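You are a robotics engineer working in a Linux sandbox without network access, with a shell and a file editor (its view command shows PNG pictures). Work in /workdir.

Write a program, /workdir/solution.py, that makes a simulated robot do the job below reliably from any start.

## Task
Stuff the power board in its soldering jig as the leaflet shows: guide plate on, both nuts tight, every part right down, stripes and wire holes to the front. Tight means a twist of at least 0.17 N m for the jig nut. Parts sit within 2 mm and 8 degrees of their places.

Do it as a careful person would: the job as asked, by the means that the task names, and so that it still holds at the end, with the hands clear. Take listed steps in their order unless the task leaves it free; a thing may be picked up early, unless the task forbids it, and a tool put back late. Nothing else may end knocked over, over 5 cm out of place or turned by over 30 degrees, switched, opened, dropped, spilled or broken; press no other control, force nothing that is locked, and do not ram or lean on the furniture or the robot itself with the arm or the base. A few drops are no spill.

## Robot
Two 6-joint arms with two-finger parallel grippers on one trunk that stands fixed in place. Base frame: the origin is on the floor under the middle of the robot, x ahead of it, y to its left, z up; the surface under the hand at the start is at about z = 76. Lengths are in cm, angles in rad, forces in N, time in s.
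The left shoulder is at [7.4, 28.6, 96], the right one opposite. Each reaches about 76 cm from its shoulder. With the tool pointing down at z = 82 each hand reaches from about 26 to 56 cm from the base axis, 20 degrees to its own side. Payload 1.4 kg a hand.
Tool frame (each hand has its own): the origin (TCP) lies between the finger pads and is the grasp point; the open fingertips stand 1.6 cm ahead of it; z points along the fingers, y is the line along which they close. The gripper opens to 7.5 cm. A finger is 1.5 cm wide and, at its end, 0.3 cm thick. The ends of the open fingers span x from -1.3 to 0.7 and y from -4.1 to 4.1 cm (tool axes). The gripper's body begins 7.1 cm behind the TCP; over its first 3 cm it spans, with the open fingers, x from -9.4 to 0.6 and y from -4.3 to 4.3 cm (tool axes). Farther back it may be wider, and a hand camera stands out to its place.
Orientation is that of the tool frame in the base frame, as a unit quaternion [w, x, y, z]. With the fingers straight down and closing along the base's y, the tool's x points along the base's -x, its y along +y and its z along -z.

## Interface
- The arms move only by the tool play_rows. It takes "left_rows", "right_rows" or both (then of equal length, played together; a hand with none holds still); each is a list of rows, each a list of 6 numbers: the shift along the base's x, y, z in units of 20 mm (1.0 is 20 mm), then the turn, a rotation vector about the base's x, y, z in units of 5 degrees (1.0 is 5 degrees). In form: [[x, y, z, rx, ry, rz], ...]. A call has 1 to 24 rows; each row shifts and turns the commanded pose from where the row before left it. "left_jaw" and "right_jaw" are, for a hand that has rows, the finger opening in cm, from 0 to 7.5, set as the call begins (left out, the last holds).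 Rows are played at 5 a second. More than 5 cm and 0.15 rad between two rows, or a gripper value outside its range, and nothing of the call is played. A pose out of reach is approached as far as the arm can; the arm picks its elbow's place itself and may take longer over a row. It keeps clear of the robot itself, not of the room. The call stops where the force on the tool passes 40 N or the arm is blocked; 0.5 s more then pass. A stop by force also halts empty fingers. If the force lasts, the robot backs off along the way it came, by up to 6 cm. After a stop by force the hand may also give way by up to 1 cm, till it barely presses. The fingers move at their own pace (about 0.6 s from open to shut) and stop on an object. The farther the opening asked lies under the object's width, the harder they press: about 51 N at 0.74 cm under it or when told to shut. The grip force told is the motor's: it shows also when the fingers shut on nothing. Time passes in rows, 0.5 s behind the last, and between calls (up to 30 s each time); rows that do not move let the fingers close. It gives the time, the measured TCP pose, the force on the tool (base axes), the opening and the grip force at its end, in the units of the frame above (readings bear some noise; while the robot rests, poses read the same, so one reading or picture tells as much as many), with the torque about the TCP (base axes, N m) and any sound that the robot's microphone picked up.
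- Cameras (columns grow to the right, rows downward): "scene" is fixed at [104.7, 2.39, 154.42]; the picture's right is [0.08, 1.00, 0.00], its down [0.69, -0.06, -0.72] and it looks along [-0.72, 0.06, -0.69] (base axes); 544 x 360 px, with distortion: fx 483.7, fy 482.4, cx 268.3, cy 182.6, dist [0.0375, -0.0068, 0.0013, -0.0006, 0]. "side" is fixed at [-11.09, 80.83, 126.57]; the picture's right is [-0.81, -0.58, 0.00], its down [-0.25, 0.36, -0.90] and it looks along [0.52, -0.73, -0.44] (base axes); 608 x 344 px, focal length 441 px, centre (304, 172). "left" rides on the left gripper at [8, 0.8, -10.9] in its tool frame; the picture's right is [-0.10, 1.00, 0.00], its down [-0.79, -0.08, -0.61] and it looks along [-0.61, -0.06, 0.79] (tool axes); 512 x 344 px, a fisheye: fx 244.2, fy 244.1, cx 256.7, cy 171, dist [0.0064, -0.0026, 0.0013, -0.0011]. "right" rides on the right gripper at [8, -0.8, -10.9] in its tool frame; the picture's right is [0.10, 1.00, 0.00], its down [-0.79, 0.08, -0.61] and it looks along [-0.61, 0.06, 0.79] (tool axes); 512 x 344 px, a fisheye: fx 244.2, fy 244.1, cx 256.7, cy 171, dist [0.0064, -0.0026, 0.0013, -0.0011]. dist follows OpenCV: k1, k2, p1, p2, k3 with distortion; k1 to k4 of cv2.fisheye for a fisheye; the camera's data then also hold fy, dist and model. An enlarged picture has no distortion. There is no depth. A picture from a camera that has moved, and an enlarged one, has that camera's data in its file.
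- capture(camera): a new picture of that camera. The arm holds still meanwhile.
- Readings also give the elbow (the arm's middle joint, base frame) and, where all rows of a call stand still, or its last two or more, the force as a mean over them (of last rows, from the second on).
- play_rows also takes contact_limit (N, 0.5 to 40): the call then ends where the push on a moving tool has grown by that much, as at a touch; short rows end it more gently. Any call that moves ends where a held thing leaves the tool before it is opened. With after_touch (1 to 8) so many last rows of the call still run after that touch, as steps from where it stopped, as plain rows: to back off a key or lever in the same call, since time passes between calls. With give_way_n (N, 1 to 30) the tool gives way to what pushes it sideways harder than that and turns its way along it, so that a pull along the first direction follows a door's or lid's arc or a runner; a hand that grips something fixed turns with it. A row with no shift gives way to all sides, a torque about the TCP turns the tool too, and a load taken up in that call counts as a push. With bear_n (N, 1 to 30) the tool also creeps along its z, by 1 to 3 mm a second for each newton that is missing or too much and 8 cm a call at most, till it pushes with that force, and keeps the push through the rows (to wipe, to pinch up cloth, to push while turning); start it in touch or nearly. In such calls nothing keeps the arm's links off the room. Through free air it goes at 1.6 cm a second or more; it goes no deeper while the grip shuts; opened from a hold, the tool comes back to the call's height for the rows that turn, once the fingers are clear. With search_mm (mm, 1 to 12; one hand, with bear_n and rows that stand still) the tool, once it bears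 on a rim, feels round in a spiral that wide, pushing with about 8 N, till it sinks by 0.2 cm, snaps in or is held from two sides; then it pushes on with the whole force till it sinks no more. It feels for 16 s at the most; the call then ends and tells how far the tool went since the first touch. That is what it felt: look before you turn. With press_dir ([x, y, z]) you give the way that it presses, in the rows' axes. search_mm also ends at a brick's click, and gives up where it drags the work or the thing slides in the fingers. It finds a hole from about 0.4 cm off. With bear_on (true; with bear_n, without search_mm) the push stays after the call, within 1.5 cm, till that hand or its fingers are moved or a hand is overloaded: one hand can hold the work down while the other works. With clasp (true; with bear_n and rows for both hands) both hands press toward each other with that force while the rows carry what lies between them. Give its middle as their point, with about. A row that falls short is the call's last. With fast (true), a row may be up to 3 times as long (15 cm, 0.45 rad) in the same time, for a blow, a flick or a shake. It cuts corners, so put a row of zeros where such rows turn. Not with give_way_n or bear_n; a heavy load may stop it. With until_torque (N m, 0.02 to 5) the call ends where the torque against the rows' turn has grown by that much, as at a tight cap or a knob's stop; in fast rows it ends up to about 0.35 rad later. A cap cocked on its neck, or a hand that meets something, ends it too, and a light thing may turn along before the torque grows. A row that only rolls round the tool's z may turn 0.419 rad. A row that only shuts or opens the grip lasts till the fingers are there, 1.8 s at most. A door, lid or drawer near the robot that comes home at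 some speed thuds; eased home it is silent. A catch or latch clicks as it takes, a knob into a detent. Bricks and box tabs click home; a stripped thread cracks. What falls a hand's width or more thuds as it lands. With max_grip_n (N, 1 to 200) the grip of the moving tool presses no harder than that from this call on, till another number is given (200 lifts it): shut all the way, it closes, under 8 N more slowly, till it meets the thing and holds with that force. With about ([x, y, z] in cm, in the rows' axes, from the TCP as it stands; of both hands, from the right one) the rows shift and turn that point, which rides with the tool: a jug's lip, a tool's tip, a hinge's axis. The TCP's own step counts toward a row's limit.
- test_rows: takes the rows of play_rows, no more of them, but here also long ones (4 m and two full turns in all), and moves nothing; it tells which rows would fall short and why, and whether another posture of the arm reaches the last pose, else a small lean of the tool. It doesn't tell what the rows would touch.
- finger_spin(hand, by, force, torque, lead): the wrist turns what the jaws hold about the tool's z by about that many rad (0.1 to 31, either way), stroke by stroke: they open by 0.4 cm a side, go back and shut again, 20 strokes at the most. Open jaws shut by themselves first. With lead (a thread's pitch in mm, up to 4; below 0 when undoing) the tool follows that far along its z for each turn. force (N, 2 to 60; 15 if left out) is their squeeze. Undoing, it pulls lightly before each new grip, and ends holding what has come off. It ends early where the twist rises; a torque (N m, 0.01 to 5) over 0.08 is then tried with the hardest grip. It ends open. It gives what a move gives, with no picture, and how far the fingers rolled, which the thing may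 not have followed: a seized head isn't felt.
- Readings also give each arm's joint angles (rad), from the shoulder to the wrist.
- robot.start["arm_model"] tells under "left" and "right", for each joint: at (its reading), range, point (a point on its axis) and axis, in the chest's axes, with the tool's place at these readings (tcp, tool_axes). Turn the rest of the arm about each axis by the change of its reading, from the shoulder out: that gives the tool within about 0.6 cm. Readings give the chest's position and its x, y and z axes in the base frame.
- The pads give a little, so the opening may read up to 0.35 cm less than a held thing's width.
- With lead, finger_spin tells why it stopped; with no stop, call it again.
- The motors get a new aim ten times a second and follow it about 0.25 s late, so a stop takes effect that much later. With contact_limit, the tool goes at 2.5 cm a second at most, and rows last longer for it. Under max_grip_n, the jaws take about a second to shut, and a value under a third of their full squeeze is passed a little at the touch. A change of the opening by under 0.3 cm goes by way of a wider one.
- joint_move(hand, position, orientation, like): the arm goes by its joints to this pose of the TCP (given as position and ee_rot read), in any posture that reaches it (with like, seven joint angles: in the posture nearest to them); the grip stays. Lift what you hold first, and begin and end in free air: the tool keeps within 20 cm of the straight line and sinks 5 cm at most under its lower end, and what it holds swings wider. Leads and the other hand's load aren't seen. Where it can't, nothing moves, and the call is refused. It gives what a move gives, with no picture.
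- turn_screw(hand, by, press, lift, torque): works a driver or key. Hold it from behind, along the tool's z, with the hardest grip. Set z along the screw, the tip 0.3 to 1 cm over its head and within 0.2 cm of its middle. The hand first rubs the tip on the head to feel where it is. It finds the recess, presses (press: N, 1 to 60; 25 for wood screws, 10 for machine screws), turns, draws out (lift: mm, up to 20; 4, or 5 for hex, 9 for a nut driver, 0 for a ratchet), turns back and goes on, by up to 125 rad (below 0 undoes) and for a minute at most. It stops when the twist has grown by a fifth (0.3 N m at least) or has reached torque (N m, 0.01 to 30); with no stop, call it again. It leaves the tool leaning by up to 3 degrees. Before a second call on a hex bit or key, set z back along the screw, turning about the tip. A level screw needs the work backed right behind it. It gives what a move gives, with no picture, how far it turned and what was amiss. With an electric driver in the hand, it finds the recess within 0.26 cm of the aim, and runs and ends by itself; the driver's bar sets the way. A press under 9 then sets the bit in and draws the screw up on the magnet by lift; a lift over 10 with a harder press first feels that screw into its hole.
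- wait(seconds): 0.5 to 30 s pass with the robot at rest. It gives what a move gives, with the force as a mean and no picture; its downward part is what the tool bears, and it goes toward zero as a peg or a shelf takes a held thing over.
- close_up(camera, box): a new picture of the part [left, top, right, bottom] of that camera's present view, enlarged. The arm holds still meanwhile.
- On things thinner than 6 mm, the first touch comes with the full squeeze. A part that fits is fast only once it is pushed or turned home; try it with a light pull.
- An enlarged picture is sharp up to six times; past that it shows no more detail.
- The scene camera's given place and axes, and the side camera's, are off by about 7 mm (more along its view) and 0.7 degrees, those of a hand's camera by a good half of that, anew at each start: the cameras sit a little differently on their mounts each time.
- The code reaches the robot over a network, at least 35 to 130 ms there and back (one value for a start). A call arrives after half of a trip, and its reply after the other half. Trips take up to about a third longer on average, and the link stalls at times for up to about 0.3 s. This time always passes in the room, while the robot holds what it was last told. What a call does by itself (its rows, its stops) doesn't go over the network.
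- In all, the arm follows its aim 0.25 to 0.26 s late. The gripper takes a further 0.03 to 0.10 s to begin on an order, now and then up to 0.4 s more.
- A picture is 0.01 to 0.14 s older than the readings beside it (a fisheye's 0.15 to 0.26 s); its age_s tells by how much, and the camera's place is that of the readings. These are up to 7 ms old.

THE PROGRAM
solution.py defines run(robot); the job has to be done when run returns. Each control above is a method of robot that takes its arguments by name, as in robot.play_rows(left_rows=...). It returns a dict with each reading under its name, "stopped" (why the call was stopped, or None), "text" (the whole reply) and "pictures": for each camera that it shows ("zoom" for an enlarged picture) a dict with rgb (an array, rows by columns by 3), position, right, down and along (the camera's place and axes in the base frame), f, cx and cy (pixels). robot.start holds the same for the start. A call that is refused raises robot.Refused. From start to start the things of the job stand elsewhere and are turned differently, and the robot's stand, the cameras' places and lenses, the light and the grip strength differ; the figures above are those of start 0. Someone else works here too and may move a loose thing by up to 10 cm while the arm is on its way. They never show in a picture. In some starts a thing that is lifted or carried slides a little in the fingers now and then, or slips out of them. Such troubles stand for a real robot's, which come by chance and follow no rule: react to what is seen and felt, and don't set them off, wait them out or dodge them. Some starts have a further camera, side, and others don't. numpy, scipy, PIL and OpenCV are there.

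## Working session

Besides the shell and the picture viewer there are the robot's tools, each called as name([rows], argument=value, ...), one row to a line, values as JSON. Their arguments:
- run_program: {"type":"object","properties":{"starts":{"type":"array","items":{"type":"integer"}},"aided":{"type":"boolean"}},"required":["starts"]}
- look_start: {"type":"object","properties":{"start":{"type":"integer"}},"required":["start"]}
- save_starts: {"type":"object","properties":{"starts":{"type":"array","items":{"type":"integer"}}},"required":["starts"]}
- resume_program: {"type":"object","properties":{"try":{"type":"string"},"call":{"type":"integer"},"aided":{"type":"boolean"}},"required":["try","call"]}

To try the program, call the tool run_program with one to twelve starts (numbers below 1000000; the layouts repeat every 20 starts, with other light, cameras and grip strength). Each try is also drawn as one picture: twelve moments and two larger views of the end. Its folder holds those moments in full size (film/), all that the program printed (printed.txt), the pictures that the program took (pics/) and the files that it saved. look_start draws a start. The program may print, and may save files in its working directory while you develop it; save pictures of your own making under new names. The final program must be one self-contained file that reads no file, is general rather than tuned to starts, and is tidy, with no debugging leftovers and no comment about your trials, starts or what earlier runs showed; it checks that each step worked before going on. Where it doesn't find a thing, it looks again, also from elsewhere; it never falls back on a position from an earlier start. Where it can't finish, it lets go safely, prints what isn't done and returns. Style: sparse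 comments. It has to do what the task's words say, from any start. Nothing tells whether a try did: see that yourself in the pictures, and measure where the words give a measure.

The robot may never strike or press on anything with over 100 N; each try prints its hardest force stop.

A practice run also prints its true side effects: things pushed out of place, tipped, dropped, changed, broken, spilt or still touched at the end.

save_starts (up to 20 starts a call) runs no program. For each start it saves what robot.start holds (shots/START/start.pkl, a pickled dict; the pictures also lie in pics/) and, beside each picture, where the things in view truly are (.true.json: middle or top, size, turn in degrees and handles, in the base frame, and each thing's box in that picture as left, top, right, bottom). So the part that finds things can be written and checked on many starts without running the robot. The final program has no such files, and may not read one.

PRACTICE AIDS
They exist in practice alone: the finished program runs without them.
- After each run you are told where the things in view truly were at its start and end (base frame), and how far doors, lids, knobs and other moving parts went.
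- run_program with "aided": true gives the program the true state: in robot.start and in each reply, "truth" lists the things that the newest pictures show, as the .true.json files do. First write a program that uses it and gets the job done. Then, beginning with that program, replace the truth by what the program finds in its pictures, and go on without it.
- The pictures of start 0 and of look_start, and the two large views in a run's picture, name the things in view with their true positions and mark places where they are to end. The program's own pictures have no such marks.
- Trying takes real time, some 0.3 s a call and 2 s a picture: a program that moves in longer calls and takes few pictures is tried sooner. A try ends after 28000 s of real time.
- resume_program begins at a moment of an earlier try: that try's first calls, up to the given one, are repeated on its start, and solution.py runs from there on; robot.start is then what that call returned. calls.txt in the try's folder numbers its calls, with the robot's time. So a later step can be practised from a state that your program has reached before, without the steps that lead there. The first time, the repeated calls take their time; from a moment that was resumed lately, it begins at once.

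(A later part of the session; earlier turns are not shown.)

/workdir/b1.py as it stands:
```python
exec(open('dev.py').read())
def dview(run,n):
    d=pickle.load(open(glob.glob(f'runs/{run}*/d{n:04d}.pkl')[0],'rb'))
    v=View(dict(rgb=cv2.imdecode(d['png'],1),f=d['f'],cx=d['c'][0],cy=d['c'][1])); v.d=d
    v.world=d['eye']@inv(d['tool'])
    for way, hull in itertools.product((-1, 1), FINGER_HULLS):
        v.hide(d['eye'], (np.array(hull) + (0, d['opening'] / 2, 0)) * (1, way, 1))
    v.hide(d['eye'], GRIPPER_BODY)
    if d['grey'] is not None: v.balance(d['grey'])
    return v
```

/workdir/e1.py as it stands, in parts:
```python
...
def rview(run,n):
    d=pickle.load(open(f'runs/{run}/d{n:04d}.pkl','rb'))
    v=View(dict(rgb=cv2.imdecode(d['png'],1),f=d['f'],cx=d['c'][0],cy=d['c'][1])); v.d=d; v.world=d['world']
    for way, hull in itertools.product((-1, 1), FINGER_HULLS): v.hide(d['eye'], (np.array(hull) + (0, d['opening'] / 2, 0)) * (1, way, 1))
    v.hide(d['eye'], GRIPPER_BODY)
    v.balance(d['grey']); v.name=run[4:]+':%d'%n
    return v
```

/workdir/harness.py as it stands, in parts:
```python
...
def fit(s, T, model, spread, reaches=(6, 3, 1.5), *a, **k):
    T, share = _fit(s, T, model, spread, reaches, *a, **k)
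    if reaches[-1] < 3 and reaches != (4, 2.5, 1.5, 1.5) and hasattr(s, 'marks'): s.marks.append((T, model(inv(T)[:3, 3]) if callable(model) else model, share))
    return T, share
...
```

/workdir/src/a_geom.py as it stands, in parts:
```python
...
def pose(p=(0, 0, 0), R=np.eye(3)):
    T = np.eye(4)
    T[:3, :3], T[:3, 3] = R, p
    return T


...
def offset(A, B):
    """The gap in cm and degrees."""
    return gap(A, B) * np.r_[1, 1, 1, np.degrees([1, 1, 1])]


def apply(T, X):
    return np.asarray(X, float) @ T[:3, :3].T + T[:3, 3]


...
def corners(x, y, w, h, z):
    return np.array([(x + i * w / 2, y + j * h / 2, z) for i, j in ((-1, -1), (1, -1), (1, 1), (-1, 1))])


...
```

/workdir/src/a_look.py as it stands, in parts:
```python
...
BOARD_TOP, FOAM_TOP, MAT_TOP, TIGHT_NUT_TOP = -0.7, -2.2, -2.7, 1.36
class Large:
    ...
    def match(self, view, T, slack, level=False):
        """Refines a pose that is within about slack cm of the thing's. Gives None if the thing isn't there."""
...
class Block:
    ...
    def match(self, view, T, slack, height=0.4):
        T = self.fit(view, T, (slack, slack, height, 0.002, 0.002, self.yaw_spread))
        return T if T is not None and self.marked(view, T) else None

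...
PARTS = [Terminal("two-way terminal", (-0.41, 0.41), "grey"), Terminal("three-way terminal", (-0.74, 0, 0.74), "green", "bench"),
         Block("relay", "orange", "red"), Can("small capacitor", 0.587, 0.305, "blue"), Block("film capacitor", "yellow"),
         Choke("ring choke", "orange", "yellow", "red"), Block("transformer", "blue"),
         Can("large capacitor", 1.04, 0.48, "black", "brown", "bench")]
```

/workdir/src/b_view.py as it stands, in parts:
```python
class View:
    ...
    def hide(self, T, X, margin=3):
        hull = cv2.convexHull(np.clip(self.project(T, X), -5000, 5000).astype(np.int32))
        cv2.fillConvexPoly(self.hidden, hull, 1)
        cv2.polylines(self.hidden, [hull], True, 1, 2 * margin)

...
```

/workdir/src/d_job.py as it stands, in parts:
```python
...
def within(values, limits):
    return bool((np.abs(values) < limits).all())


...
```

View /workdir/v/a.png

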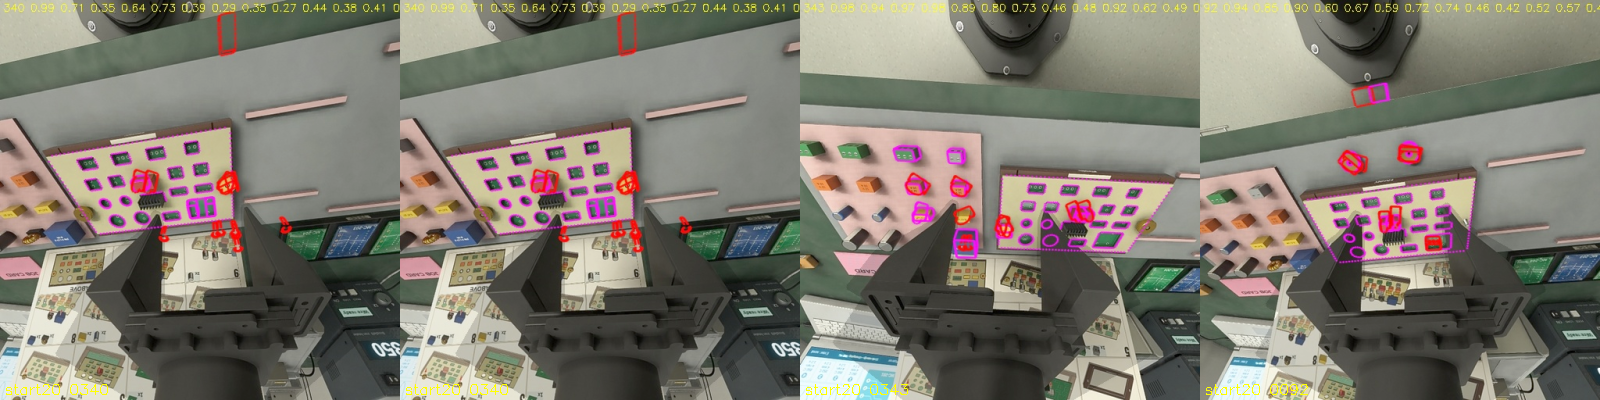

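```bash
cd /workdir && cat e1.py | head -30; cat > k6.py <<'E'
import re,glob,pickle,numpy as np
exec(open('e1.py').read().split("if __name__")[0])
np.set_printoptions(precision=2,suppress=True,linewidth=200)
K={k.name:k for k in PARTS}
for run in ('026_start20','026_start21'):
    win=None
    for l in open('runs/%s/log.txt'%run):
        m=re.match(r'\[(\d+) \d+s\] STEP (.*) \(\((.*), (.*)\),\)',l)
        if m: name,win=m[2],(float(m[3]),float(m[4]))
        m=re.match(r'\[(\d+) \d+s\] (sunkfit|load .* False NOT)',l)
        if not m: continue
        n=int(m[1]); v,d=rview(run,n); kind=K[name]
        home=d['plate']@pose((*win,BOARD_TOP+kind.height))
        eye=inv(v.world)[:3,3]; limit=norm(home[:2,3]-eye[:2])-1
        for x,y,w,h,top in d['blocks']:
            if norm(apply(d['plate'],(x,y,0))[:2]-eye[:2])<limit: v.hide(v.world@d['plate'],np.vstack([corners(x,y,w,h,0),corners(x,y,w,h,top)]),2)
        out=[]
        for dy,dz in ((0,0),(0,.45),(0.15,.45),(-0.15,.45),(0,0.65),(0.2,0.65)):
            H=home@pose((0,-dy,-dz)); s=kind.fit(v,v.world@H,(0.15,0.15,0.4,0.002,0.002,kind.yaw_spread),1.0)
            o=None if s is None else offset(H,inv(v.world)@s)
            out.append('   none   ' if s is None else '%5.2f %4.2f%s'%(o[1],o[2],'*' if within(o,(0.25,0.35,0.25,9,9,7)) else ' '))
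        print(run[-2:],n,name[:7],m[2][:4],' | '.join(out))
E
python k6.py
```

```text
exec(open('b1.py').read().split('\n\n')[0] if False else ''.join(open('b1.py').readlines()[:10]))
def show(T): return np.r_[T[:3, 3], np.degrees(rotvec(T[:3, :3]))]
def rview(run,n):
    d=pickle.load(open(f'runs/{run}/d{n:04d}.pkl','rb'))
    v=View(dict(rgb=cv2.imdecode(d['png'],1),f=d['f'],cx=d['c'][0],cy=d['c'][1])); v.d=d; v.world=d['world']
    for way, hull in itertools.product((-1, 1), FINGER_HULLS): v.hide(d['eye'], (np.array(hull) + (0, d['opening'] / 2, 0)) * (1, way, 1))
    v.hide(d['eye'], GRIPPER_BODY)
    v.balance(d['grey']); v.name=run[4:]+':%d'%n
    return vTraceback (most recent call last):
  File "/workdir/k6.py", line 12, in <module>
    n=int(m[1]); v,d=rview(run,n); kind=K[name]
                 ^^^
TypeError: cannot unpack non-iterable View object
```

```bash
cd /workdir; ls; wc -l src/*; cat build.py; cat src/c_arm.py
```

```text
B009.pkl
D009.pkl
J009.pkl
R009.pkl
T_board.pkl
T_boardB.pkl
T_jig.pkl
T_plate.pkl
T_plateB.pkl
a1.py
a10.py
a11.py
a12.py
a13.py
a14.py
a15.py
a16.py
a17.py
a2.py
a3.py
a4.py
a5.py
a6.py
a7.py
a8.py
a9.py
an1.py
an2.py
an3.py
an4.py
b1.py
b2.py
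b3.py
b4.py
b5.py
b6.py
build.py
c1.py
c2.py
c3.py
c4.py
c5.py
c6.py
c7.py
c8.py
cl.py
corr.pkl
crop.py
d1.py
d2.py
d3.py
d4.py
dev.py
e1.py
e10.py
e11.py
e12.py
e2.py
e3.py
e4.py
e5.py
e6.py
e7.py
e8.py
e9.py
err3.pkl
f1.py
f2.py
f3.py
f4.py
f5.py
f6.py
fing.pkl
g1.py
g2.py
h1.py
h2.py
h3.py
harness.py
ins.py
jigviews.pkl
k1.py
k2.py
k3.py
k4.py
k5.py
k6.py
kin.py
m1.py
m2.py
m3.py
m4.py
m5.py
m6.py
mock.py
mont.py
mv.py
ov.py
pics
plot.py
r1.py
raw.py
reach.py
reach2.py
reg.pkl
runs
s1.py
s2.py
shots
solution.py
src
src_v1
src_v2
src_v3
src_v4
src_v5
src_v6
start0
tr.py
v
vis0.py
x1.py
x2.py
x3.py
x4.py
x5.py
  141 src/a_geom.py
  342 src/a_look.py
  126 src/b_view.py
  351 src/c_arm.py
  587 src/d_job.py
 1547 total
import sys,glob
src=''.join(open(f).read() for f in sorted(glob.glob('/workdir/src/*.py')))
if len(sys.argv)>1:
    src+=open('/workdir/harness.py').read()+'\n'+open(sys.argv[1]).read()
compile(src,'s','exec'); open('/workdir/solution.py','w').write(src)


class Trouble(Exception):
    """A step went wrong, and may be tried again."""


class Slip(Trouble):
    """A held thing got away."""


class Defeat(Exception):
    """A step went wrong for good."""


class Chain:
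    """An arm's kinematics."""
    JOINTS = [0, 1, 3, 4, 5, 6]

    def __init__(self, model, chest):
        self.at = np.array(model["at"])[self.JOINTS]
        self.limits = np.array(model["range"])[self.JOINTS]
        self.points = apply(chest, np.array(model["point"])[self.JOINTS])
        self.axes = np.array(model["axis"])[self.JOINTS] @ chest[:3, :3].T
        self.axes /= norm(self.axes, axis=1, keepdims=True)
        self.tool = chest @ pose(model["tcp"], rot(rotvec(np.array(model["tool_axes"]).T)))

    def forward(self, q):
        T, axes, points = np.eye(4), [], []
        for axis, point, angle in zip(self.axes, self.points, q - self.at):
            axes.append(T[:3, :3] @ axis)
            points.append(apply(T, point))
            R = rot(axis * angle)
            T = T @ pose(point - R @ point, R)
        T = T @ self.tool
        return T, np.c_[np.cross(axes, T[:3, 3] - np.array(points)), axes].T

    def solve(self, goal, q):
        """Joint angles for a pose, or None where it is out of comfortable reach."""
        for _ in range(25):
            T, J = self.forward(q)
            miss = np.r_[goal[:3, 3] - T[:3, 3], rotvec(goal[:3, :3] @ T[:3, :3].T)]
            if norm(miss) < 1e-4:
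                return q
            step = np.linalg.lstsq(J, miss, rcond=None)[0]
            q = q + step * min(1, 0.4 / np.abs(step).max())
        return None

    def reach(self, q):
        """The way from the shoulder to the wrist."""
        def moved(joint):
            return apply(self.forward(np.r_[q[:joint], self.at[joint:]])[0] @ inv(self.tool), self.points[joint])

        return moved(3) - moved(1)

    def easy(self, q, margin, stretch):
        """Whether the joints keep a margin to their limits, and the elbow is stretched no more than this share."""
        if q is None:
            return False
        span = norm(self.points[2] - self.points[1]) + norm(self.points[3] - self.points[2])
        within = (q > self.limits[:, 0] + margin) & (q < self.limits[:, 1] - margin)
        return within.all() and norm(self.reach(q)) < span * stretch


class Arm:
    """Moves one arm against its joints' friction and keeps track of where its tool truly is."""
    PLAY = np.array([3.0, 2.2, 2.5, 3.0, 2.8, 2.5]) * 1e-3
    BAND = np.array([9, 28.5, 19, 17, 16, 16]) * 1e-3
    SCATTER = np.array([1.0, 2.5, 2.5, 1.8, 1.8, 1.8]) * 1e-3
    STIFFNESS = np.array([80, 80, 80, 10, 10, 10]) * 100.0
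    # Spread of the errors in the readings: passing and lasting ones of the joints, of the stand, of the tool.
    ERRORS = np.r_[[0.0025] * 6, [0.04] * 6, 2, 2, 1, 0.012, 0.012, 0.06, [0.2] * 3, [0.008] * 3]
    NIMBLE = [1, 3, 4, 5]
    HUB = pose((45, 0, 80))
    WIDE, MIDDLE, NEAR = [76, 0, 436, 300], [116, 0, 396, 250], [156, 30, 356, 230]

    def __init__(self, robot, side):
        self.robot, self.side = robot, side
        self.way = 1 if side == "left" else -1
        start = robot.start
        chest = pose(start["chest position"], rot(rotvec(np.array(start["chest axes"]).T)))
        self.chain = Chain(start["arm_model"][side], chest)
        self.q = np.array(start[side + "_joint angles"])[Chain.JOINTS]
        self.errors, self.doubt = np.zeros(24), np.diag(self.ERRORS ** 2)
        J = self.chain.forward(self.q)[1][:3]
        self.doubt[6:12, 6:12] = inv(inv(self.doubt[6:12, 6:12]) + J.T @ J / 0.6 ** 2)
        self.take(start)
        self.command = self.q.copy()
        self.friction = self.BAND.copy()
        self.variance = np.array([np.diag([0.01, 0.12 * band]) ** 2 for band in self.BAND])
        camera = start["pictures"][side]
        axes = rot(rotvec(np.c_[camera["right"], camera["down"], camera["along"]]))
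        self.eye = inv(pose(camera["position"], axes)) @ self.tool
        self.grey = self.load = self.local = self.span = None
        self.calibrated = False

    def take(self, reply):
        """Notes a reading. The links follow the motors only once the gears' play is taken up."""
        self.reply = reply
        motors = np.array(reply[self.side + "_joint angles"])[Chain.JOINTS]
        before, self.q = self.q, np.clip(self.q, motors - self.PLAY, motors + self.PLAY)
        kept = np.r_[np.exp(-norm(self.q - before) / 0.6 - 0.04 * (self.q != before)), np.ones(18)]
        self.errors = self.errors * kept
        self.doubt = self.doubt * np.outer(kept, kept) + np.diag((1 - kept ** 2) * self.ERRORS ** 2)
        self.tool = self.place(self.errors)
        self.opening = reply[self.side + "_grip_width"]
        self.squeeze = reply[self.side + "_finger_force"]
        self.torque = reply[self.side + "_wrist_torque"][2]

    def stand(self, errors):
        return self.HUB @ nudge(errors[12:18]) @ inv(self.HUB)

    def place(self, errors, turn=0):
        return self.stand(errors) @ self.chain.forward(self.q + turn + errors[:6] + errors[6:12])[0] @ nudge(errors[18:])

    def jacobian(self, q, point):
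        T, J = self.chain.forward(q + self.errors[6:12])
        turn = rot(self.errors[15:18])
        return np.r_[turn @ (J[:3] + np.cross(J[3:].T, T[:3, :3] @ point).T), turn @ J[3:]]

    def joints(self, T, near):
        error = self.errors[:6] + self.errors[6:12]
        q = self.chain.solve(inv(self.stand(self.errors)) @ T @ inv(nudge(self.errors[18:])), near + error)
        return None if q is None else q - error

    def solved(self, T, near):
        """Joint angles for a pose, which is drawn toward the shoulder where it is just out of reach."""
        back = (self.chain.points[0] - T[:3, 3]) * (1, 1, 0)
        near = np.r_[near[:2], max(near[2], 0.6), near[3:]]
        for shortfall in np.arange(0, 4, 0.1):
            q = self.joints(pose(back / norm(back) * shortfall) @ T, near)
            if self.chain.easy(q, 0.0, 0.989):
                return q
        raise Trouble("a pose is out of the %s arm's reach" % self.side)

    def reaches(self, T, stretch=0.978):
        return self.chain.easy(self.joints(T, self.chain.at), 0.09, stretch)

    def observe(self, view, seen, known, unknown=(0, 0, 0, 0, 0, 0)):
        """A Kalman filter for the errors, fed with a thing as seen in a view and its known place."""
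        def miss(errors):
            return gap(seen, self.eye @ inv(self.place(errors)) @ known)

        noise = view.covariance + np.diag(np.add(unknown, [0.01] * 3 + [0.0004] * 3) ** 2)
        errors = self.errors
        for attempt in range(3):
            e = miss(errors)
            H = np.array([miss(errors + d) - e for d in np.eye(24) * 1e-5]).T / 1e-5
            if attempt == 0:
                surprise = e @ np.linalg.solve(H @ self.doubt @ H.T + noise, e)
                self.doubt[:6, :6] += np.eye(6) * 0.0007 ** 2 * max(surprise - 10, 0)
            S = H @ self.doubt @ H.T + noise
            gain = self.doubt @ H.T @ inv(S)
            errors = self.errors + gain @ (H @ (errors - self.errors) - e)
        self.doubt = self.doubt - gain @ S @ gain.T
        self.errors, self.doubt = errors, (self.doubt + self.doubt.T) / 2
        self.tool = self.place(errors)
        view.world = self.eye @ inv(self.tool)

    # Motion

    def band_at(self, q):
        """How far each joint's command has to lead before the joint moves. For the shoulder this grows with the reach."""
        return self.friction * np.r_[1, 0.1 + norm(self.chain.reach(q)[:2]) / 44.5, 1, 1, 1, 1]

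    @property
    def band(self):
        return self.band_at(self.q)

    def play(self, commands, jaw=None, free=True, **options):
        rows, T = [], self.chain.forward(self.command)[0]
        for command in commands:
            N = self.chain.forward(command)[0]
            shift, turn = N[:3, 3] - T[:3, 3], rotvec(N[:3, :3] @ T[:3, :3].T)
            parts = int(max(norm(shift) / 4.8, norm(turn) / 0.145) / (3 if options.get("fast") else 1)) + 1
            rows += [list(np.r_[shift / 2, np.degrees(turn) / 5] / parts)] * parts
            T = N
        if jaw is not None:
            options[self.side + "_jaw"] = float(np.clip(jaw, 0, 7.5))
        before = self.q
        for chunk in np.array_split(rows, (len(rows) - 1) // 24 + 1):
            self.take(self.robot.play_rows(**{self.side + "_rows": chunk.tolist()}, **options))
            if self.load and self.opening < self.span - 0.6:
                self.forget_slack()
                name, self.span = self.load.name, self.opening
                self.load = self.load if self.opening > 0.7 else None
                raise Slip("the %s slipped in the fingers" % name)
            if self.reply["stopped"]:
                self.forget_slack()
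                return False
        self.command = np.array(commands[-1])
        self.variance[:, 0, 0] += (norm(self.q - before) * 0.01) ** 2 + 1e-6
        if free:
            self.learn_slack(self.q - before)
        return True

    def learn_slack(self, travel):
        """A Kalman filter for the middle and the width of each joint's dead band."""
        slack = self.command - self.q
        way = np.sign(slack)
        ran = travel * way > 0.003
        H = np.c_[np.ones(6), way * self.band / self.friction]
        PH = np.einsum("jab,jb->ja", self.variance, H)
        gain = PH * (ran / ((PH * H).sum(1) + (2.2 * self.SCATTER) ** 2 + (0.012 * travel) ** 2))[:, None]
        middle, width = gain.T * (slack - way * self.band)
        self.variance -= gain[:, :, None] * PH[:, None]
        self.variance[:, 1, 1] += (0.01 * self.BAND) ** 2
        self.friction = np.clip(self.friction + width, 0.7 * self.BAND, 1.4 * self.BAND)
        self.command = self.q + np.clip(slack - middle, -2 * self.band, 2 * self.band)

    def forget_slack(self):
        self.command = self.q.copy()
        self.variance[:, 0, 0] += self.band ** 2

    def route(self, goals, step):
        """Joint angles along straight lines through the goals."""
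        path, T = [self.q], self.tool
        for goal in goals:
            turn = rotvec(goal[:3, :3] @ T[:3, :3].T)
            n = int(max(norm(goal[:3, 3] - T[:3, 3]) / step, norm(turn) / min(0.13, 0.1 * step))) + 1
            for t in np.arange(1, n + 1) / n:
                path.append(self.solved(pose(T[:3, 3] + t * (goal[:3, 3] - T[:3, 3]), rot(turn * t) @ T[:3, :3]), path[-1]))
            T = goal

    def follow(self, path, rest=1, **options):
        """Leads each joint by its dead band, on the side to which it is going."""
        slack, commands = self.command - self.q, []
        anchor = path[0].copy()
        for q in path[1:]:
            going, band = np.abs(q - anchor) > 0.002, self.band_at(q)
            slack = np.where(going, np.sign(q - anchor) * band, np.clip(slack, -band, band))
            anchor = np.where(going, q, anchor)
            commands.append(q + slack)
        return self.play(commands + commands[-1:] * rest, **options)

    def go(self, *goals, step=2.5, **options):
        return self.follow(self.route(goals, step), **options)

    def miss(self, goal, point, arc=False):
        """What is left to a goal at a point of the tool, in cm and degrees, and how the joints act on that.
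        With arc, it leaves out what lowering the shoulder to the goal's height would put right."""
        T, J = self.tool, self.jacobian(self.q, point)
        miss = np.r_[apply(goal, point) - apply(T, point), np.degrees(rotvec(goal[:3, :3] @ T[:3, :3].T))]
        J, slide = np.r_[J[:3], np.degrees(J[3:])], np.eye(6)
        if arc:
            slide[:, 2] += slide[2] - J[:, 1] / J[2, 1]
        return slide @ miss, slide @ J

    def near(self, goal, within, point, arc=False):
        return (np.abs(self.miss(goal, point, arc)[0]) < within).all()

    def settle(self, goal, within, point, arc=False, tries=4):
        """Nudges as few joints as will do, till a point of the tool is within these cm and degrees of the goal."""
        for _ in range(tries):
            if self.near(goal, within, point, arc):
                return
            miss, J = self.miss(goal, point, arc)
            miss, J = miss / within, (J.T / within).T
            best, change = np.inf, None
            for used in itertools.product((False, True), repeat=6):
                A = J * used
                d = np.linalg.solve(A.T @ A + np.eye(6) * 400, A.T @ miss)
                cost = norm(A @ d - miss) ** 2 + norm(A * self.SCATTER) ** 2 + 400 * norm(d) ** 2
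                if any(used) and cost < best:
                    best, change = cost, d
            way, slack = np.sign(change), self.command - self.q
            lead = np.where(way != 0, way * np.maximum(self.band, way * slack), 0.5 * slack)
            self.play([self.q + change + lead] * 2)

    def shoulder_turn(self, q, height):
        return np.eye(6)[1] * height / self.jacobian(q, PAD)[2, 1]

    def over(self, T, height):
        """The pose from which a dip by this height ends at T."""
        q = self.solved(T, self.q)
        return self.place(self.errors, q + self.shoulder_turn(q, height) - self.q)

    def dip(self, depth, free=False):
        """Lowers the tool by the shoulder alone: joints that stick and slip apart would take it off its line."""
        turn = self.shoulder_turn(self.q, -depth)
        lead = np.sign(turn) * np.maximum(self.band, np.sign(turn) * (self.command - self.q))
        self.variance[1, 0, 0] += 0.01 ** 2
        self.play([self.q + lead + turn * t for t in np.r_[np.linspace(0, 1, int(depth / 0.3) + 2), 1]], free=free)

    def creep(self, steps, point):
        """Takes a point of the held thing through short steps of (pose, force, rows) by the shoulder and wrist alone."""
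        J, here = self.jacobian(self.q, apply(self.local, point)), apply(self.tool @ self.local, point)
        turn, commands = np.zeros(6), []
        for T, force, rows in steps:
            before, turn = turn, np.zeros(6)
            turn[self.NIMBLE] = np.linalg.solve(J[np.ix_([0, 1, 2, 5], self.NIMBLE)], np.r_[apply(T, point) - here, 0])
            strain = J[:3].T @ (rz(yaw_of(T)) @ force) / self.STIFFNESS
            lead = np.clip((turn - before) / 0.002, -1, 1) * self.band
            commands += list(self.q + strain + lead + np.linspace(before, turn, rows + 1)[1:])
        self.play(commands + commands[-1:], free=False)

    def bear(self, steps, point=(0, 0, 0), local=None, free=False, **options):
        """Takes a held thing through steps of (pose, force, rows). The joints' springs give the force at a point of it."""
        path, local = [self.q], self.local if local is None else local
        for T, force, rows in steps:
            q = self.solved(T @ inv(local), path[-1])
            load = self.jacobian(q, apply(local, point))[:3].T @ (rz(yaw_of(T)) @ force)
            path += list(np.linspace(path[-1], q + load / self.STIFFNESS, rows + 1)[1:])
        return self.follow(np.array(path), free=free, **options)

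    def held_off(self, T, point=(0, 0, 0)):
        """How far a point of the held thing is from where a pose would have it."""
        return offset(T @ pose(point), self.tool @ self.local @ pose(point))

    def grip(self, opening, rows=3, **options):
        self.play([self.command] * rows, jaw=opening, free=False, **options)
        self.variance[:, 0, 0] += 0.003 ** 2

    # Sight

    def look(self, box=WIDE):
        view = View(self.robot.close_up(camera=self.side, box=list(box))["pictures"]["zoom"])
        view.world = self.eye @ inv(self.tool)
        if self.grey is not None:
            for way, hull in itertools.product((-1, 1), FINGER_HULLS):
                view.hide(self.eye, (np.array(hull) + (0, self.opening / 2, 0)) * (1, way, 1))
            view.hide(self.eye, GRIPPER_BODY)
            view.balance(self.grey * self.finger_colour(view).mean() / self.grey.mean())
        return view

    def learn_camera(self):
        """Finds the camera's true place on the hand, and its colour cast, from the look of the fingers."""
        self.grey = None
        view = self.look([166, 90, 346, 270])
        edges = finger_edges(self.opening)
        brightness = np.log(view.smooth.max(2) + 10)
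        best = (-np.inf, None)
        for depth in np.arange(-1.6, 1.7, 0.4):
            T = pose((0, 0, depth)) @ self.eye
            u, n = view.normals(T, edges)
            span = np.arange(-50, 51, 2)
            shifts = np.stack(np.meshgrid(span, span), -1).reshape(-1, 1, 2)
            steps = view.sample(shifts + u - 3 * n, brightness) - view.sample(shifts + u + 3 * n, brightness)
            score = np.clip(steps, -0.3, 0.3).mean(1)
            if score.max() > best[0]:
                best = (score.max(), pose(np.r_[shifts[score.argmax(), 0] * 14.5 / view.f, 0]) @ T)
        eye, share = view.fit(best[1], edges, (0.5, 0.5, 0.5, 0.001, 0.001, 0.003), (5, 3, 2, 1.5), least=4)
        if share < 0.8:
            return False
        self.eye = eye
        self.grey = self.finger_colour(view)
        return True

    def finger_colour(self, view):
        spots = [(0.8, way * (self.opening / 2 + y), z) for way in (-1, 1) for y in (0.6, 0.8, 1.0) for z in (-2.8, -3.2, -3.6)]
        return np.median(view.sample(view.project(self.eye, spots)), axis=0)
```

```bash
cd /workdir; sed -n 1,420p src/d_job.py
```

```text
BENCH = 78.0
FAIR = np.array([0.12, 0.12, 0.2, 1.0, 1.0, 1.0])
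LEANS = range(12, 52, 3)
STATIONS = [(44, 10, 90.5), (44, 18, 92), (44, 26, 90.5), (38, 13, 90), (37, 27, 91), (44, 35, 91), (50, 20, 91),
            (40, 3, 91), (31, 18, 91), (50, 28, 90)]
# For each attempt at a window: the aim's shift to the back, a round part's turn, and whether to change the leading corner.
ATTEMPTS = [(-0.1, 0, False), (-0.1, 0, False), (0.05, 3, False), (-0.25, -3, False), (-0.1, 0, True), (0.2, -3, False),
            (-0.4, 3, False), (-0.1, 0, False)]
# The wrist's reading in N m that shows a nut to be tight. Friction makes up at most 0.2 of it.
TIGHT = 0.4


def tipped(home, corner, inward, height, rise):
    """A thing over its place, with one bottom corner low and drawn inward, and the far sides risen."""
    shift = np.r_[-np.sign(corner[:2]) * inward, height]
    slope = rise / (2 * corner[:2])
    return home @ pose(corner + shift, rot([-slope[1], slope[0], 0])) @ pose(-corner)


def shake(T, across, down):
    """Steps that push a thing down and to all sides in turn."""
    return [(T, (across * x, across * y, -down), 2) for x, y in ((1, 0), (0, 1), (-1, 0), (0, -1), (1, 0), (0, 0))]


def turned(axis, height, yaw):
    return raised(axis, height) @ pose(R=rz(yaw))


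def within(values, limits):
    return bool((np.abs(values) < limits).all())


class Job:
    def __init__(self, robot):
        self.arms = self.left, self.right = Arm(robot, "left"), Arm(robot, "right")
        self.jig, self.board, self.plate = Jig(), Board(), Plate()
        self.datum, self.clear = self.jig, BENCH + 6
        self.wanted = {NUT.name: len(STUDS), **{name: len(windows) for name, windows in WINDOWS.items()}}
        self.loose, self.missed, self.nutted = [], [], set()

    # Getting about

    def aloft(self, arm, T):
        """A pose of the tool, raised till the hand and its load clear everything on the bench."""
        return raised(T, max(0, self.clear + (arm.load.hang if arm.load else 2) - T[2, 3]))

    def move(self, arm, goal, step, **options):
        for _ in range(2):
            way = [goal] if apart(goal, arm.tool) < 2 else [self.aloft(arm, arm.tool), self.aloft(arm, goal), goal]
            if arm.go(*way, step=step if len(way) > 1 else 1.2, **options):
                return
        raise Trouble("the %s arm's way is blocked" % arm.side)

    def parked(self, arm):
        return arm.way * arm.tool[1, 3] > 41 and arm.tool[0, 3] < 30

    def park(self, arm):
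        if not self.parked(arm):
            self.move(arm, pose((26, arm.way * 44, 95), DOWN), 4.5)

    def travel(self, arm, goal, **options):
        self.park(self.right if arm is self.left else self.left)
        self.move(arm, goal, 3.0, **options)

    def lookout(self, arm, x, y, z, yaw=0.0, jaw=7.5):
        """Brings the hand over a place, leaning out as far as its reach needs."""
        for lean in range(0, 46, 3):
            T = pose((x, y, z), rz(yaw) @ ry(-lean) @ DOWN)
            if arm.reaches(T):
                return self.travel(arm, self.aloft(arm, T), jaw=None if arm.load else jaw)

    # Finding things

    def learn(self, arm):
        for x, y, jaw in ((38, 18, 4.5), (40, 10, 3.0), (36, 26, 5.0), (42, 18, 3.5)):
            self.lookout(arm, x, arm.way * y, 94, jaw=jaw)
            if arm.learn_camera():
                return
        raise Trouble("can't make out the %s hand's fingers" % arm.side)

    def level_by(self, arm, view, seen):
        """Corrects the arm's tilt by a thing that lies level, and gives that thing's place."""
        if seen is None or tilt_of(inv(view.world) @ seen) > 10:
            return None
        arm.observe(view, seen, levelled(inv(view.world) @ seen), (9, 9, 9, 0.001, 0.001, 1))
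        return levelled(inv(view.world) @ seen)

    def search(self, thing, yaws=np.arange(0, 360, 4)):
        arm = self.left
        stations = [(38, 18), (38, 36), (38, 2), (30, 26), (30, 8), (42, 48), (44, 26)]
        for x, y in sorted(stations, key=lambda s: norm(arm.tool[:2, 3] - s)):
            self.lookout(arm, x, y, 94)
            view = arm.look()
            seen = thing.seek(view, np.array([x + 5, y, BENCH]), 24, yaws)
            if seen is not None and tilt_of(inv(view.world) @ seen) < 12:
                thing.place = levelled(inv(view.world) @ seen)
                return
        raise Trouble("can't find the " + thing.name)

    def anchor(self, arm, view, slack=0.6, seek=True):
        """Corrects the arm's pose by the jig, or by the guide plate once that is on."""
        T = self.datum.place
        seen = self.datum.match(view, view.world @ T, slack, slack < 0.7) if slack < 2 else None
        if seen is None and seek:
            seen = self.datum.seek(view, T[:3, 3], 2 * slack + 1, yaw_of(T) + np.arange(-12, 13, 3))
        if seen is None or not seek and view.points < 100:
            return False
        place = levelled(inv(view.world) @ seen)
        if arm.calibrated and slack > 2 and apart(place, T) > 1.5:
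            self.datum.place = raised(place, T[2, 3] - place[2, 3])
            raise Trouble("the jig has moved")
        arm.observe(view, seen, T)
        return True

    def calibrate(self, arm, looks=4):
        """Looks at the jig from several sides."""
        done = 0
        for x, y, z, yaw in ((-7, 6, 11, 0), (-6, -3, 9, 0), (-2, 9, 8, -30), (-9, 1, 8, 20), (-3, 4, 13, 0), (-8, 9, 14, 0)):
            self.lookout(arm, *self.datum.place[:3, 3] + (x, arm.way * y, z), arm.way * yaw)
            view = arm.look()
            if arm.load:
                arm.load.hide(view, arm.eye @ arm.local)
            done += self.anchor(arm, view, (5, 1.5, 0.8)[min(done, 2)])
            if done == looks:
                break
        if done < looks / 2:
            raise Trouble("lost sight of the jig")
        arm.calibrated = True

    def hide_nearer(self, view, T):
        """Leaves out of a view the things that stand nearer to the camera than a place."""
        eye = inv(view.world)[:3, 3]
        limit = norm(T[:2, 3] - eye[:2]) - 1
        for piece in self.loose:
            if norm(piece.place[:2, 3] - eye[:2]) < limit:
                piece.hide(view, view.world @ piece.place)
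        for x, y, w, h, top in self.plate.blocks if self.datum is self.plate else ():
            if norm(apply(self.plate.place, (x, y, 0))[:2] - eye[:2]) < limit:
                view.hide(view.world @ self.plate.place, np.vstack([corners(x, y, w, h, 0), corners(x, y, w, h, top)]), 2)

    def spot(self, view, kind, x, y, radius):
        """The places near a point where a view shows a loose small thing of a kind."""
        plate, places = self.plate.place, []
        for T in view.scan(kind, np.array([x, y, plate[2, 3] + kind.rests]), radius, yaw_of(plate) + kind.yaws)[:8]:
            seen = kind.match(view, view.world @ T, 0.4)
            if seen is not None and not inside(*gap(plate, inv(view.world) @ seen)[:2], 0, 0, 30, 17):
                places.append(levelled(inv(view.world) @ seen))
        return places

    def pieces(self, kind, among=None):
        return [piece for piece in (self.loose if among is None else among) if piece.name == kind.name]

    def doubts(self, piece):
        return sum(apart(piece.place, other.place) < 1.5 for other in self.pieces(piece, self.missed))

    def take_stock(self, kind):
        """Looks over the bench till it knows of enough loose things of a kind, and notes the others on its way."""
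        missed = self.pieces(kind, self.missed)
        likely = missed[-1].place[:2, 3] if missed else apply(self.plate.place, kind.likely)[:2]
        stations = [(arm, (x, arm.way * y, z)) for arm in self.arms for x, y, z in STATIONS]
        for looked, (arm, station) in enumerate(sorted(stations, key=lambda s: norm(likely - s[1][:2]))):
            if sum(looked > 3 or not self.doubts(piece) for piece in self.pieces(kind)) >= self.wanted[kind.name]:
                return
            self.lookout(arm, *station)
            view = arm.look()
            self.anchor(arm, view, seek=False)
            for other in [NUT] + PARTS:
                for T in self.spot(view, other, *station[:2], 15) if self.wanted[other.name] else ():
                    if all(apart(T, piece.place) > 1.5 for piece in self.pieces(other)):
                        self.loose.append(other.at(T))
        if not self.pieces(kind):
            raise Trouble("can't find a " + kind.name)

    def sight_large(self, arm, thing, box=Arm.MIDDLE, leeway=1.5):
        view, before = arm.look(box), thing.place
        seen = thing.match(view, view.world @ before, 0.8)
        if seen is None:
            seen = thing.seek(view, before[:3, 3], 14, np.arange(0, 360, 4))
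        thing.place = self.level_by(arm, view, seen)
        if thing.place is None or norm(gap(before, thing.place)[:3]) > leeway:
            raise Trouble("the %s isn't where it was" % thing.name)

    def sight_small(self, arm, piece):
        view = arm.look(Arm.MIDDLE)
        self.anchor(arm, view, seek=False)
        self.hide_nearer(view, piece.place)
        seen = piece.match(view, view.world @ piece.place, 0.5)
        return self.spot(view, piece, *piece.place[:2, 3], 1.5)[:1] if seen is None else [levelled(inv(view.world) @ seen)]

    def locate(self, arm, piece, grasp):
        """Looks at a small thing from over it till two looks agree."""
        places = []
        for height in (3.0, 1.6, 2.4, 3.8, 2.0):
            self.travel(arm, raised(piece.place, height) @ grasp, jaw=piece.length + 3)
            for place in self.sight_small(arm, piece):
                piece.place = place if not places else piece.place
                if any(within(offset(other, place), (0.3, 0.35, 0.3, 1, 1, 5)) for other in places):
                    piece.place = place
                    return
                places.append(place)
            if height < 3 and not places:
                break
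        self.missed.append(piece)
        raise Trouble("a %s isn't where it was" % piece.name)

    # Handling

    def close_on(self, arm, thing, grasp):
        """Goes down round a thing, grips it and lifts it."""
        small, goal, wide = isinstance(thing, Block), thing.place @ grasp, arm.opening
        arm.go(goal, step=0.6)
        arm.settle(goal, FAIR, PAD)
        if not arm.near(goal, 3.5 * FAIR, PAD):
            raise Trouble("the hand didn't get round the " + thing.name)
        local = inv(arm.tool) @ thing.place
        arm.grip(0)
        if not -0.45 < arm.opening - thing.length < (0.15 if small else 0.3):
            arm.grip(wide)
            raise Trouble("the fingers missed the " + thing.name)
        if small:
            # The pads centre a small thing, and turn it till its ends lie flat on them.
            skew = np.cross(local[:3, 0], grasp[0, :3])
            skew -= thing.round_ * (skew @ local[:3, 2]) * local[:3, 2]
            local = pose(local[:3, 3] * (1, 0, 1), rot(skew) @ local[:3, :3])
        arm.load, arm.local, arm.span = thing, local, arm.opening
        arm.go(self.aloft(arm, arm.tool), step=1.5)
        if small:
            self.check_load(arm, arm.look(Arm.NEAR), True)

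    def pick_large(self, arm, thing):
        if thing.place is None:
            self.search(thing)
        for height in (5.0, 2.2):
            self.travel(arm, raised(thing.place, height) @ thing.grasp, jaw=thing.length + 2)
            self.sight_large(arm, thing)
        self.close_on(arm, thing, thing.grasp)

    def pick_small(self, arm, piece, lean):
        self.loose.remove(piece)
        self.locate(arm, piece, piece.pinch(lean))
        self.close_on(arm, piece, piece.pinch(lean))

    def check_load(self, arm, view, aloft):
        if isinstance(arm.load, Block):
            self.hide_nearer(view, arm.tool @ arm.local)
        seen = arm.load.match_held(view, arm.eye @ arm.local, apply(inv(arm.local), PAD) if aloft else None)
        if seen is not None:
            arm.local = inv(arm.eye) @ seen
        arm.load.hide(view, arm.eye @ arm.local)

    def glance(self, arm, aloft=False):
        """Looks how the load sits in the hand, and where the hand is over the jig."""
        view = arm.look(Arm.MIDDLE if isinstance(arm.load, Block) else Arm.WIDE)
        self.check_load(arm, view, aloft)
        return self.anchor(arm, view)

    def line_up(self, arm, landing, height, tolerance, point=(0, 0, 0)):
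        """Brings the held thing to where a dip by this height lands a point of it within these cm and degrees."""
        above = self.aloft(arm, landing @ inv(arm.local))
        self.travel(arm, above)
        if not self.glance(arm, True):
            self.calibrate(arm, 1)
            self.travel(arm, above)
        for attempt in range(4):
            goal, spot = arm.over(landing @ inv(arm.local), height), apply(arm.local, point)
            if attempt == 0:
                arm.go(goal, step=0.8)
            elif arm.near(goal, 1.4 * np.array(tolerance), spot, arc=True):
                return
            arm.settle(goal, np.array(tolerance), spot, arc=True)
            self.glance(arm)

    def lift(self, arm, height):
        arm.go(raised(arm.tool, height), step=0.8)

    def let_go(self, arm, play, height):
        arm.load = None
        arm.go(arm.tool, free=False, rest=0)
        arm.grip(arm.opening + play)
        self.lift(arm, height)

    def put_back(self):
        for arm in self.arms:
            if arm.load:
                thing, T = arm.load, arm.load.place
                self.travel(arm, self.aloft(arm, T @ inv(arm.local)))
                arm.go(raised(T, 0.8) @ inv(arm.local), step=1.2)
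                arm.bear([(T, (0, 0, 0), 3), (T, (0, 0, -2.5), 3)])
                self.let_go(arm, 2.0, 3)

    def persist(self, step, *args):
        """Tries a step again where it goes wrong."""
        for left in range(5, -1, -1):
            try:
                self.put_back()
                return step(*args)
            except Trouble as trouble:
                if not left:
                    raise
                print("Trying again:", trouble)

    def withdraw(self):
        self.put_back()
        for arm in self.arms:
            self.park(arm)

    # The board and the guide plate

    def survey(self):
        self.learn(self.right)
        self.learn(self.left)
        self.search(self.jig, np.arange(-150, -29, 4))
        self.lookout(self.left, *self.jig.place[:2, 3] - (7, 0), 92)
        self.sight_large(self.left, self.jig, Arm.WIDE, 8)
        self.clear = self.jig.place[2, 3] + 4.2
        self.calibrate(self.left)

    def seat_board(self):
        arm, corner, home = self.left, np.array([-10, -6.5, -0.16]), raised(self.jig.place, -0.4)
        self.pick_large(arm, self.board)
        for _ in range(3):
            self.line_up(arm, tipped(home, corner, 0.22, 0.5, 0.65), 0.6, (0.1, 0.1, 0.25, 0.5, 0.8, 0.4))
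            arm.dip(1.3)
            arm.bear([(tipped(home, corner, 0.1, -0.05, 0.65), (0, 0, -2), 2), (tipped(home, corner, 0, 0, 0.5), (-3, -3, -2), 4),
                      (home, (-3, -3, -4), 5), (home, (0, 0, -5), 3)])
            self.glance(arm)
            if within(arm.held_off(home), (0.25, 0.25, 0.15, 0.6, 0.45, 0.8)):
                return self.let_go(arm, 2.0, 5)
            self.lift(arm, 1.5)
        raise Trouble("the board won't go down into the jig")

    def fit_plate(self):
        arm, plate, home = self.left, self.plate, raised(self.jig.place, 0.33)
        self.pick_large(arm, plate)
        for _ in range(4):
            self.line_up(arm, raised(home, 2.0), 1.0, (0.06, 0.06, 0.25, 0.4, 0.8, 0.25))
            arm.dip(1.9)
            if arm.held_off(home)[2] > 1.2:
                arm.bear(shake(raised(home, 1.4), 1.5, 1.5))
            for _ in range(3):
                if 0.2 < arm.held_off(home)[2] < 1.5:
                    arm.bear([(raised(home, max(0, arm.held_off(home)[2] - 1.2)), (0, 0, 0), 3)] + shake(home, 2, 3))
            self.glance(arm)
            if within(arm.held_off(home), (0.25, 0.25, 0.3, 1.0, 0.8, 1.0)):
                break
            arm.go(raised(arm.tool, 3 - arm.held_off(home)[2]), step=0.6)
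        else:
            raise Trouble("the guide plate won't go down over the studs")
        self.let_go(arm, 2.0, 5)
        plate.place = home
        self.sight_large(arm, plate)
        plate.blocks.append((*SINK, 2.6 + BOARD_TOP))
        self.datum = plate

    # The nuts

    def turning_room(self, axis):
        """The arm, lean and range of yaws that make the longest stroke about a stud."""
        best = (0,)
        for arm, lean in itertools.product(self.arms, (10, 18, 25)):
            def fits(yaw):
                return all(arm.reaches(turned(axis, z, yaw) @ NUT.pinch(lean), 0.94) for z in (1.2, 3.0))

            ends = [list(itertools.takewhile(fits, range(0, end, step))) for end, step in ((96, 5), (-130, -5))]
            if ends[0] and ends[0][-1] - ends[1][-1] - 2 * lean > best[0]:
                best = (ends[0][-1] - ends[1][-1] - 2 * lean, arm, lean, ends[0][-1], ends[1][-1])
        if best[0] <= 0:
            raise Trouble("a stud is out of reach")
        return best[1:]

    def start_nut(self, axis, arm, lean, first, last):
        """Sets a nut on a stud and turns it till a light pull doesn't lift it."""
        self.take_stock(NUT)
        self.pick_small(arm, min(self.pieces(NUT), key=lambda piece: (self.doubts(piece), apart(piece.place, axis))), lean)
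        start = min(first - 10, last + 120)
        for _ in range(6):
            self.line_up(arm, turned(axis, 2.6, start), 0.6, (0.05, 0.05, 0.25, 1.0, 1.0, 4.0))
            arm.dip(1.4)
            arm.bear(shake(turned(axis, 2.1, start), 1.5, 3))
            arm.bear([(turned(axis, 2.1, yaw), (0, 0, -3), 1) for yaw in np.linspace(start, last, 12)])
            arm.bear([(turned(axis, 2.1, last), (0, 0, 4), 4)])
            if within(arm.held_off(turned(axis, 2.0, last))[:3], (0.45, 0.45, 0.35)):
                arm.bear([(turned(axis, 2.1, last), (0, 0, 0), 3)])
                arm.load = None
                return
            arm.go(turned(axis, 3.3, last) @ inv(arm.local), step=0.6)
        raise Trouble("the nut won't start on its stud")

    def regrip(self, axis, height, arm, lean, first):
        """Opens the hand and swings it back round a nut. Gives the nut's height, or None if it isn't seen."""
        grasp = NUT.pinch(lean)
        arm.grip(NUT.length + 2, rows=2)
        now = yaw_of(inv(axis) @ arm.tool @ inv(grasp))
        swing = [(turned(axis, height + 0.5, yaw), (0, 0, 0), 1) for yaw in np.linspace(now, first, int(abs(first - now) / 22) + 2)]
        arm.bear(swing + [(turned(axis, height, first), (0, 0, 0), 2)], local=inv(grasp), free=True, fast=True)
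        view = arm.look(Arm.MIDDLE)
        self.anchor(arm, view)
        seen = NUT.fit(view, view.world @ raised(axis, height), (0.03, 0.03, 0.3, 0.002, 0.002, 0.002))
        seen = None if seen is None else gap(axis, inv(view.world) @ seen)[2]
        arm.settle(turned(axis, (seen or height) - 0.05, first) @ grasp, np.array([0.2, 0.2, 0.15, 2, 2, 4]), PAD, tries=3)
        return seen

    def twist(self, arm, axis, angle, step, pause=0, **options):
        """Turns the hand clockwise about a stud, and gives how far it went."""
        before, local = arm.tool, inv(arm.tool) @ axis
        yaws = np.r_[[0] * pause, np.linspace(0, -angle, int(angle / step) + 2)]
        arm.bear([(turned(axis, 0, yaw), (0, 0, 0), 1) for yaw in yaws], local=local, **options)
        return (90 - yaw_of(arm.tool @ inv(before))) % 360 - 90

    def firm_stroke(self, arm, axis, angle):
        """Turns a nut with a firm grip, and tells whether it has stood a twist that makes it tight."""
        arm.grip(NUT.length - 0.65)
        for _ in range(8):
            if angle < 8 or arm.squeeze < 10:
                break
            angle -= self.twist(arm, axis, min(angle, 85), 5, 3, until_torque=0.25)
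            if arm.reply["stopped"] and arm.squeeze > 10:
                angle -= self.twist(arm, axis, 3.5, 1.5, rest=2)
```

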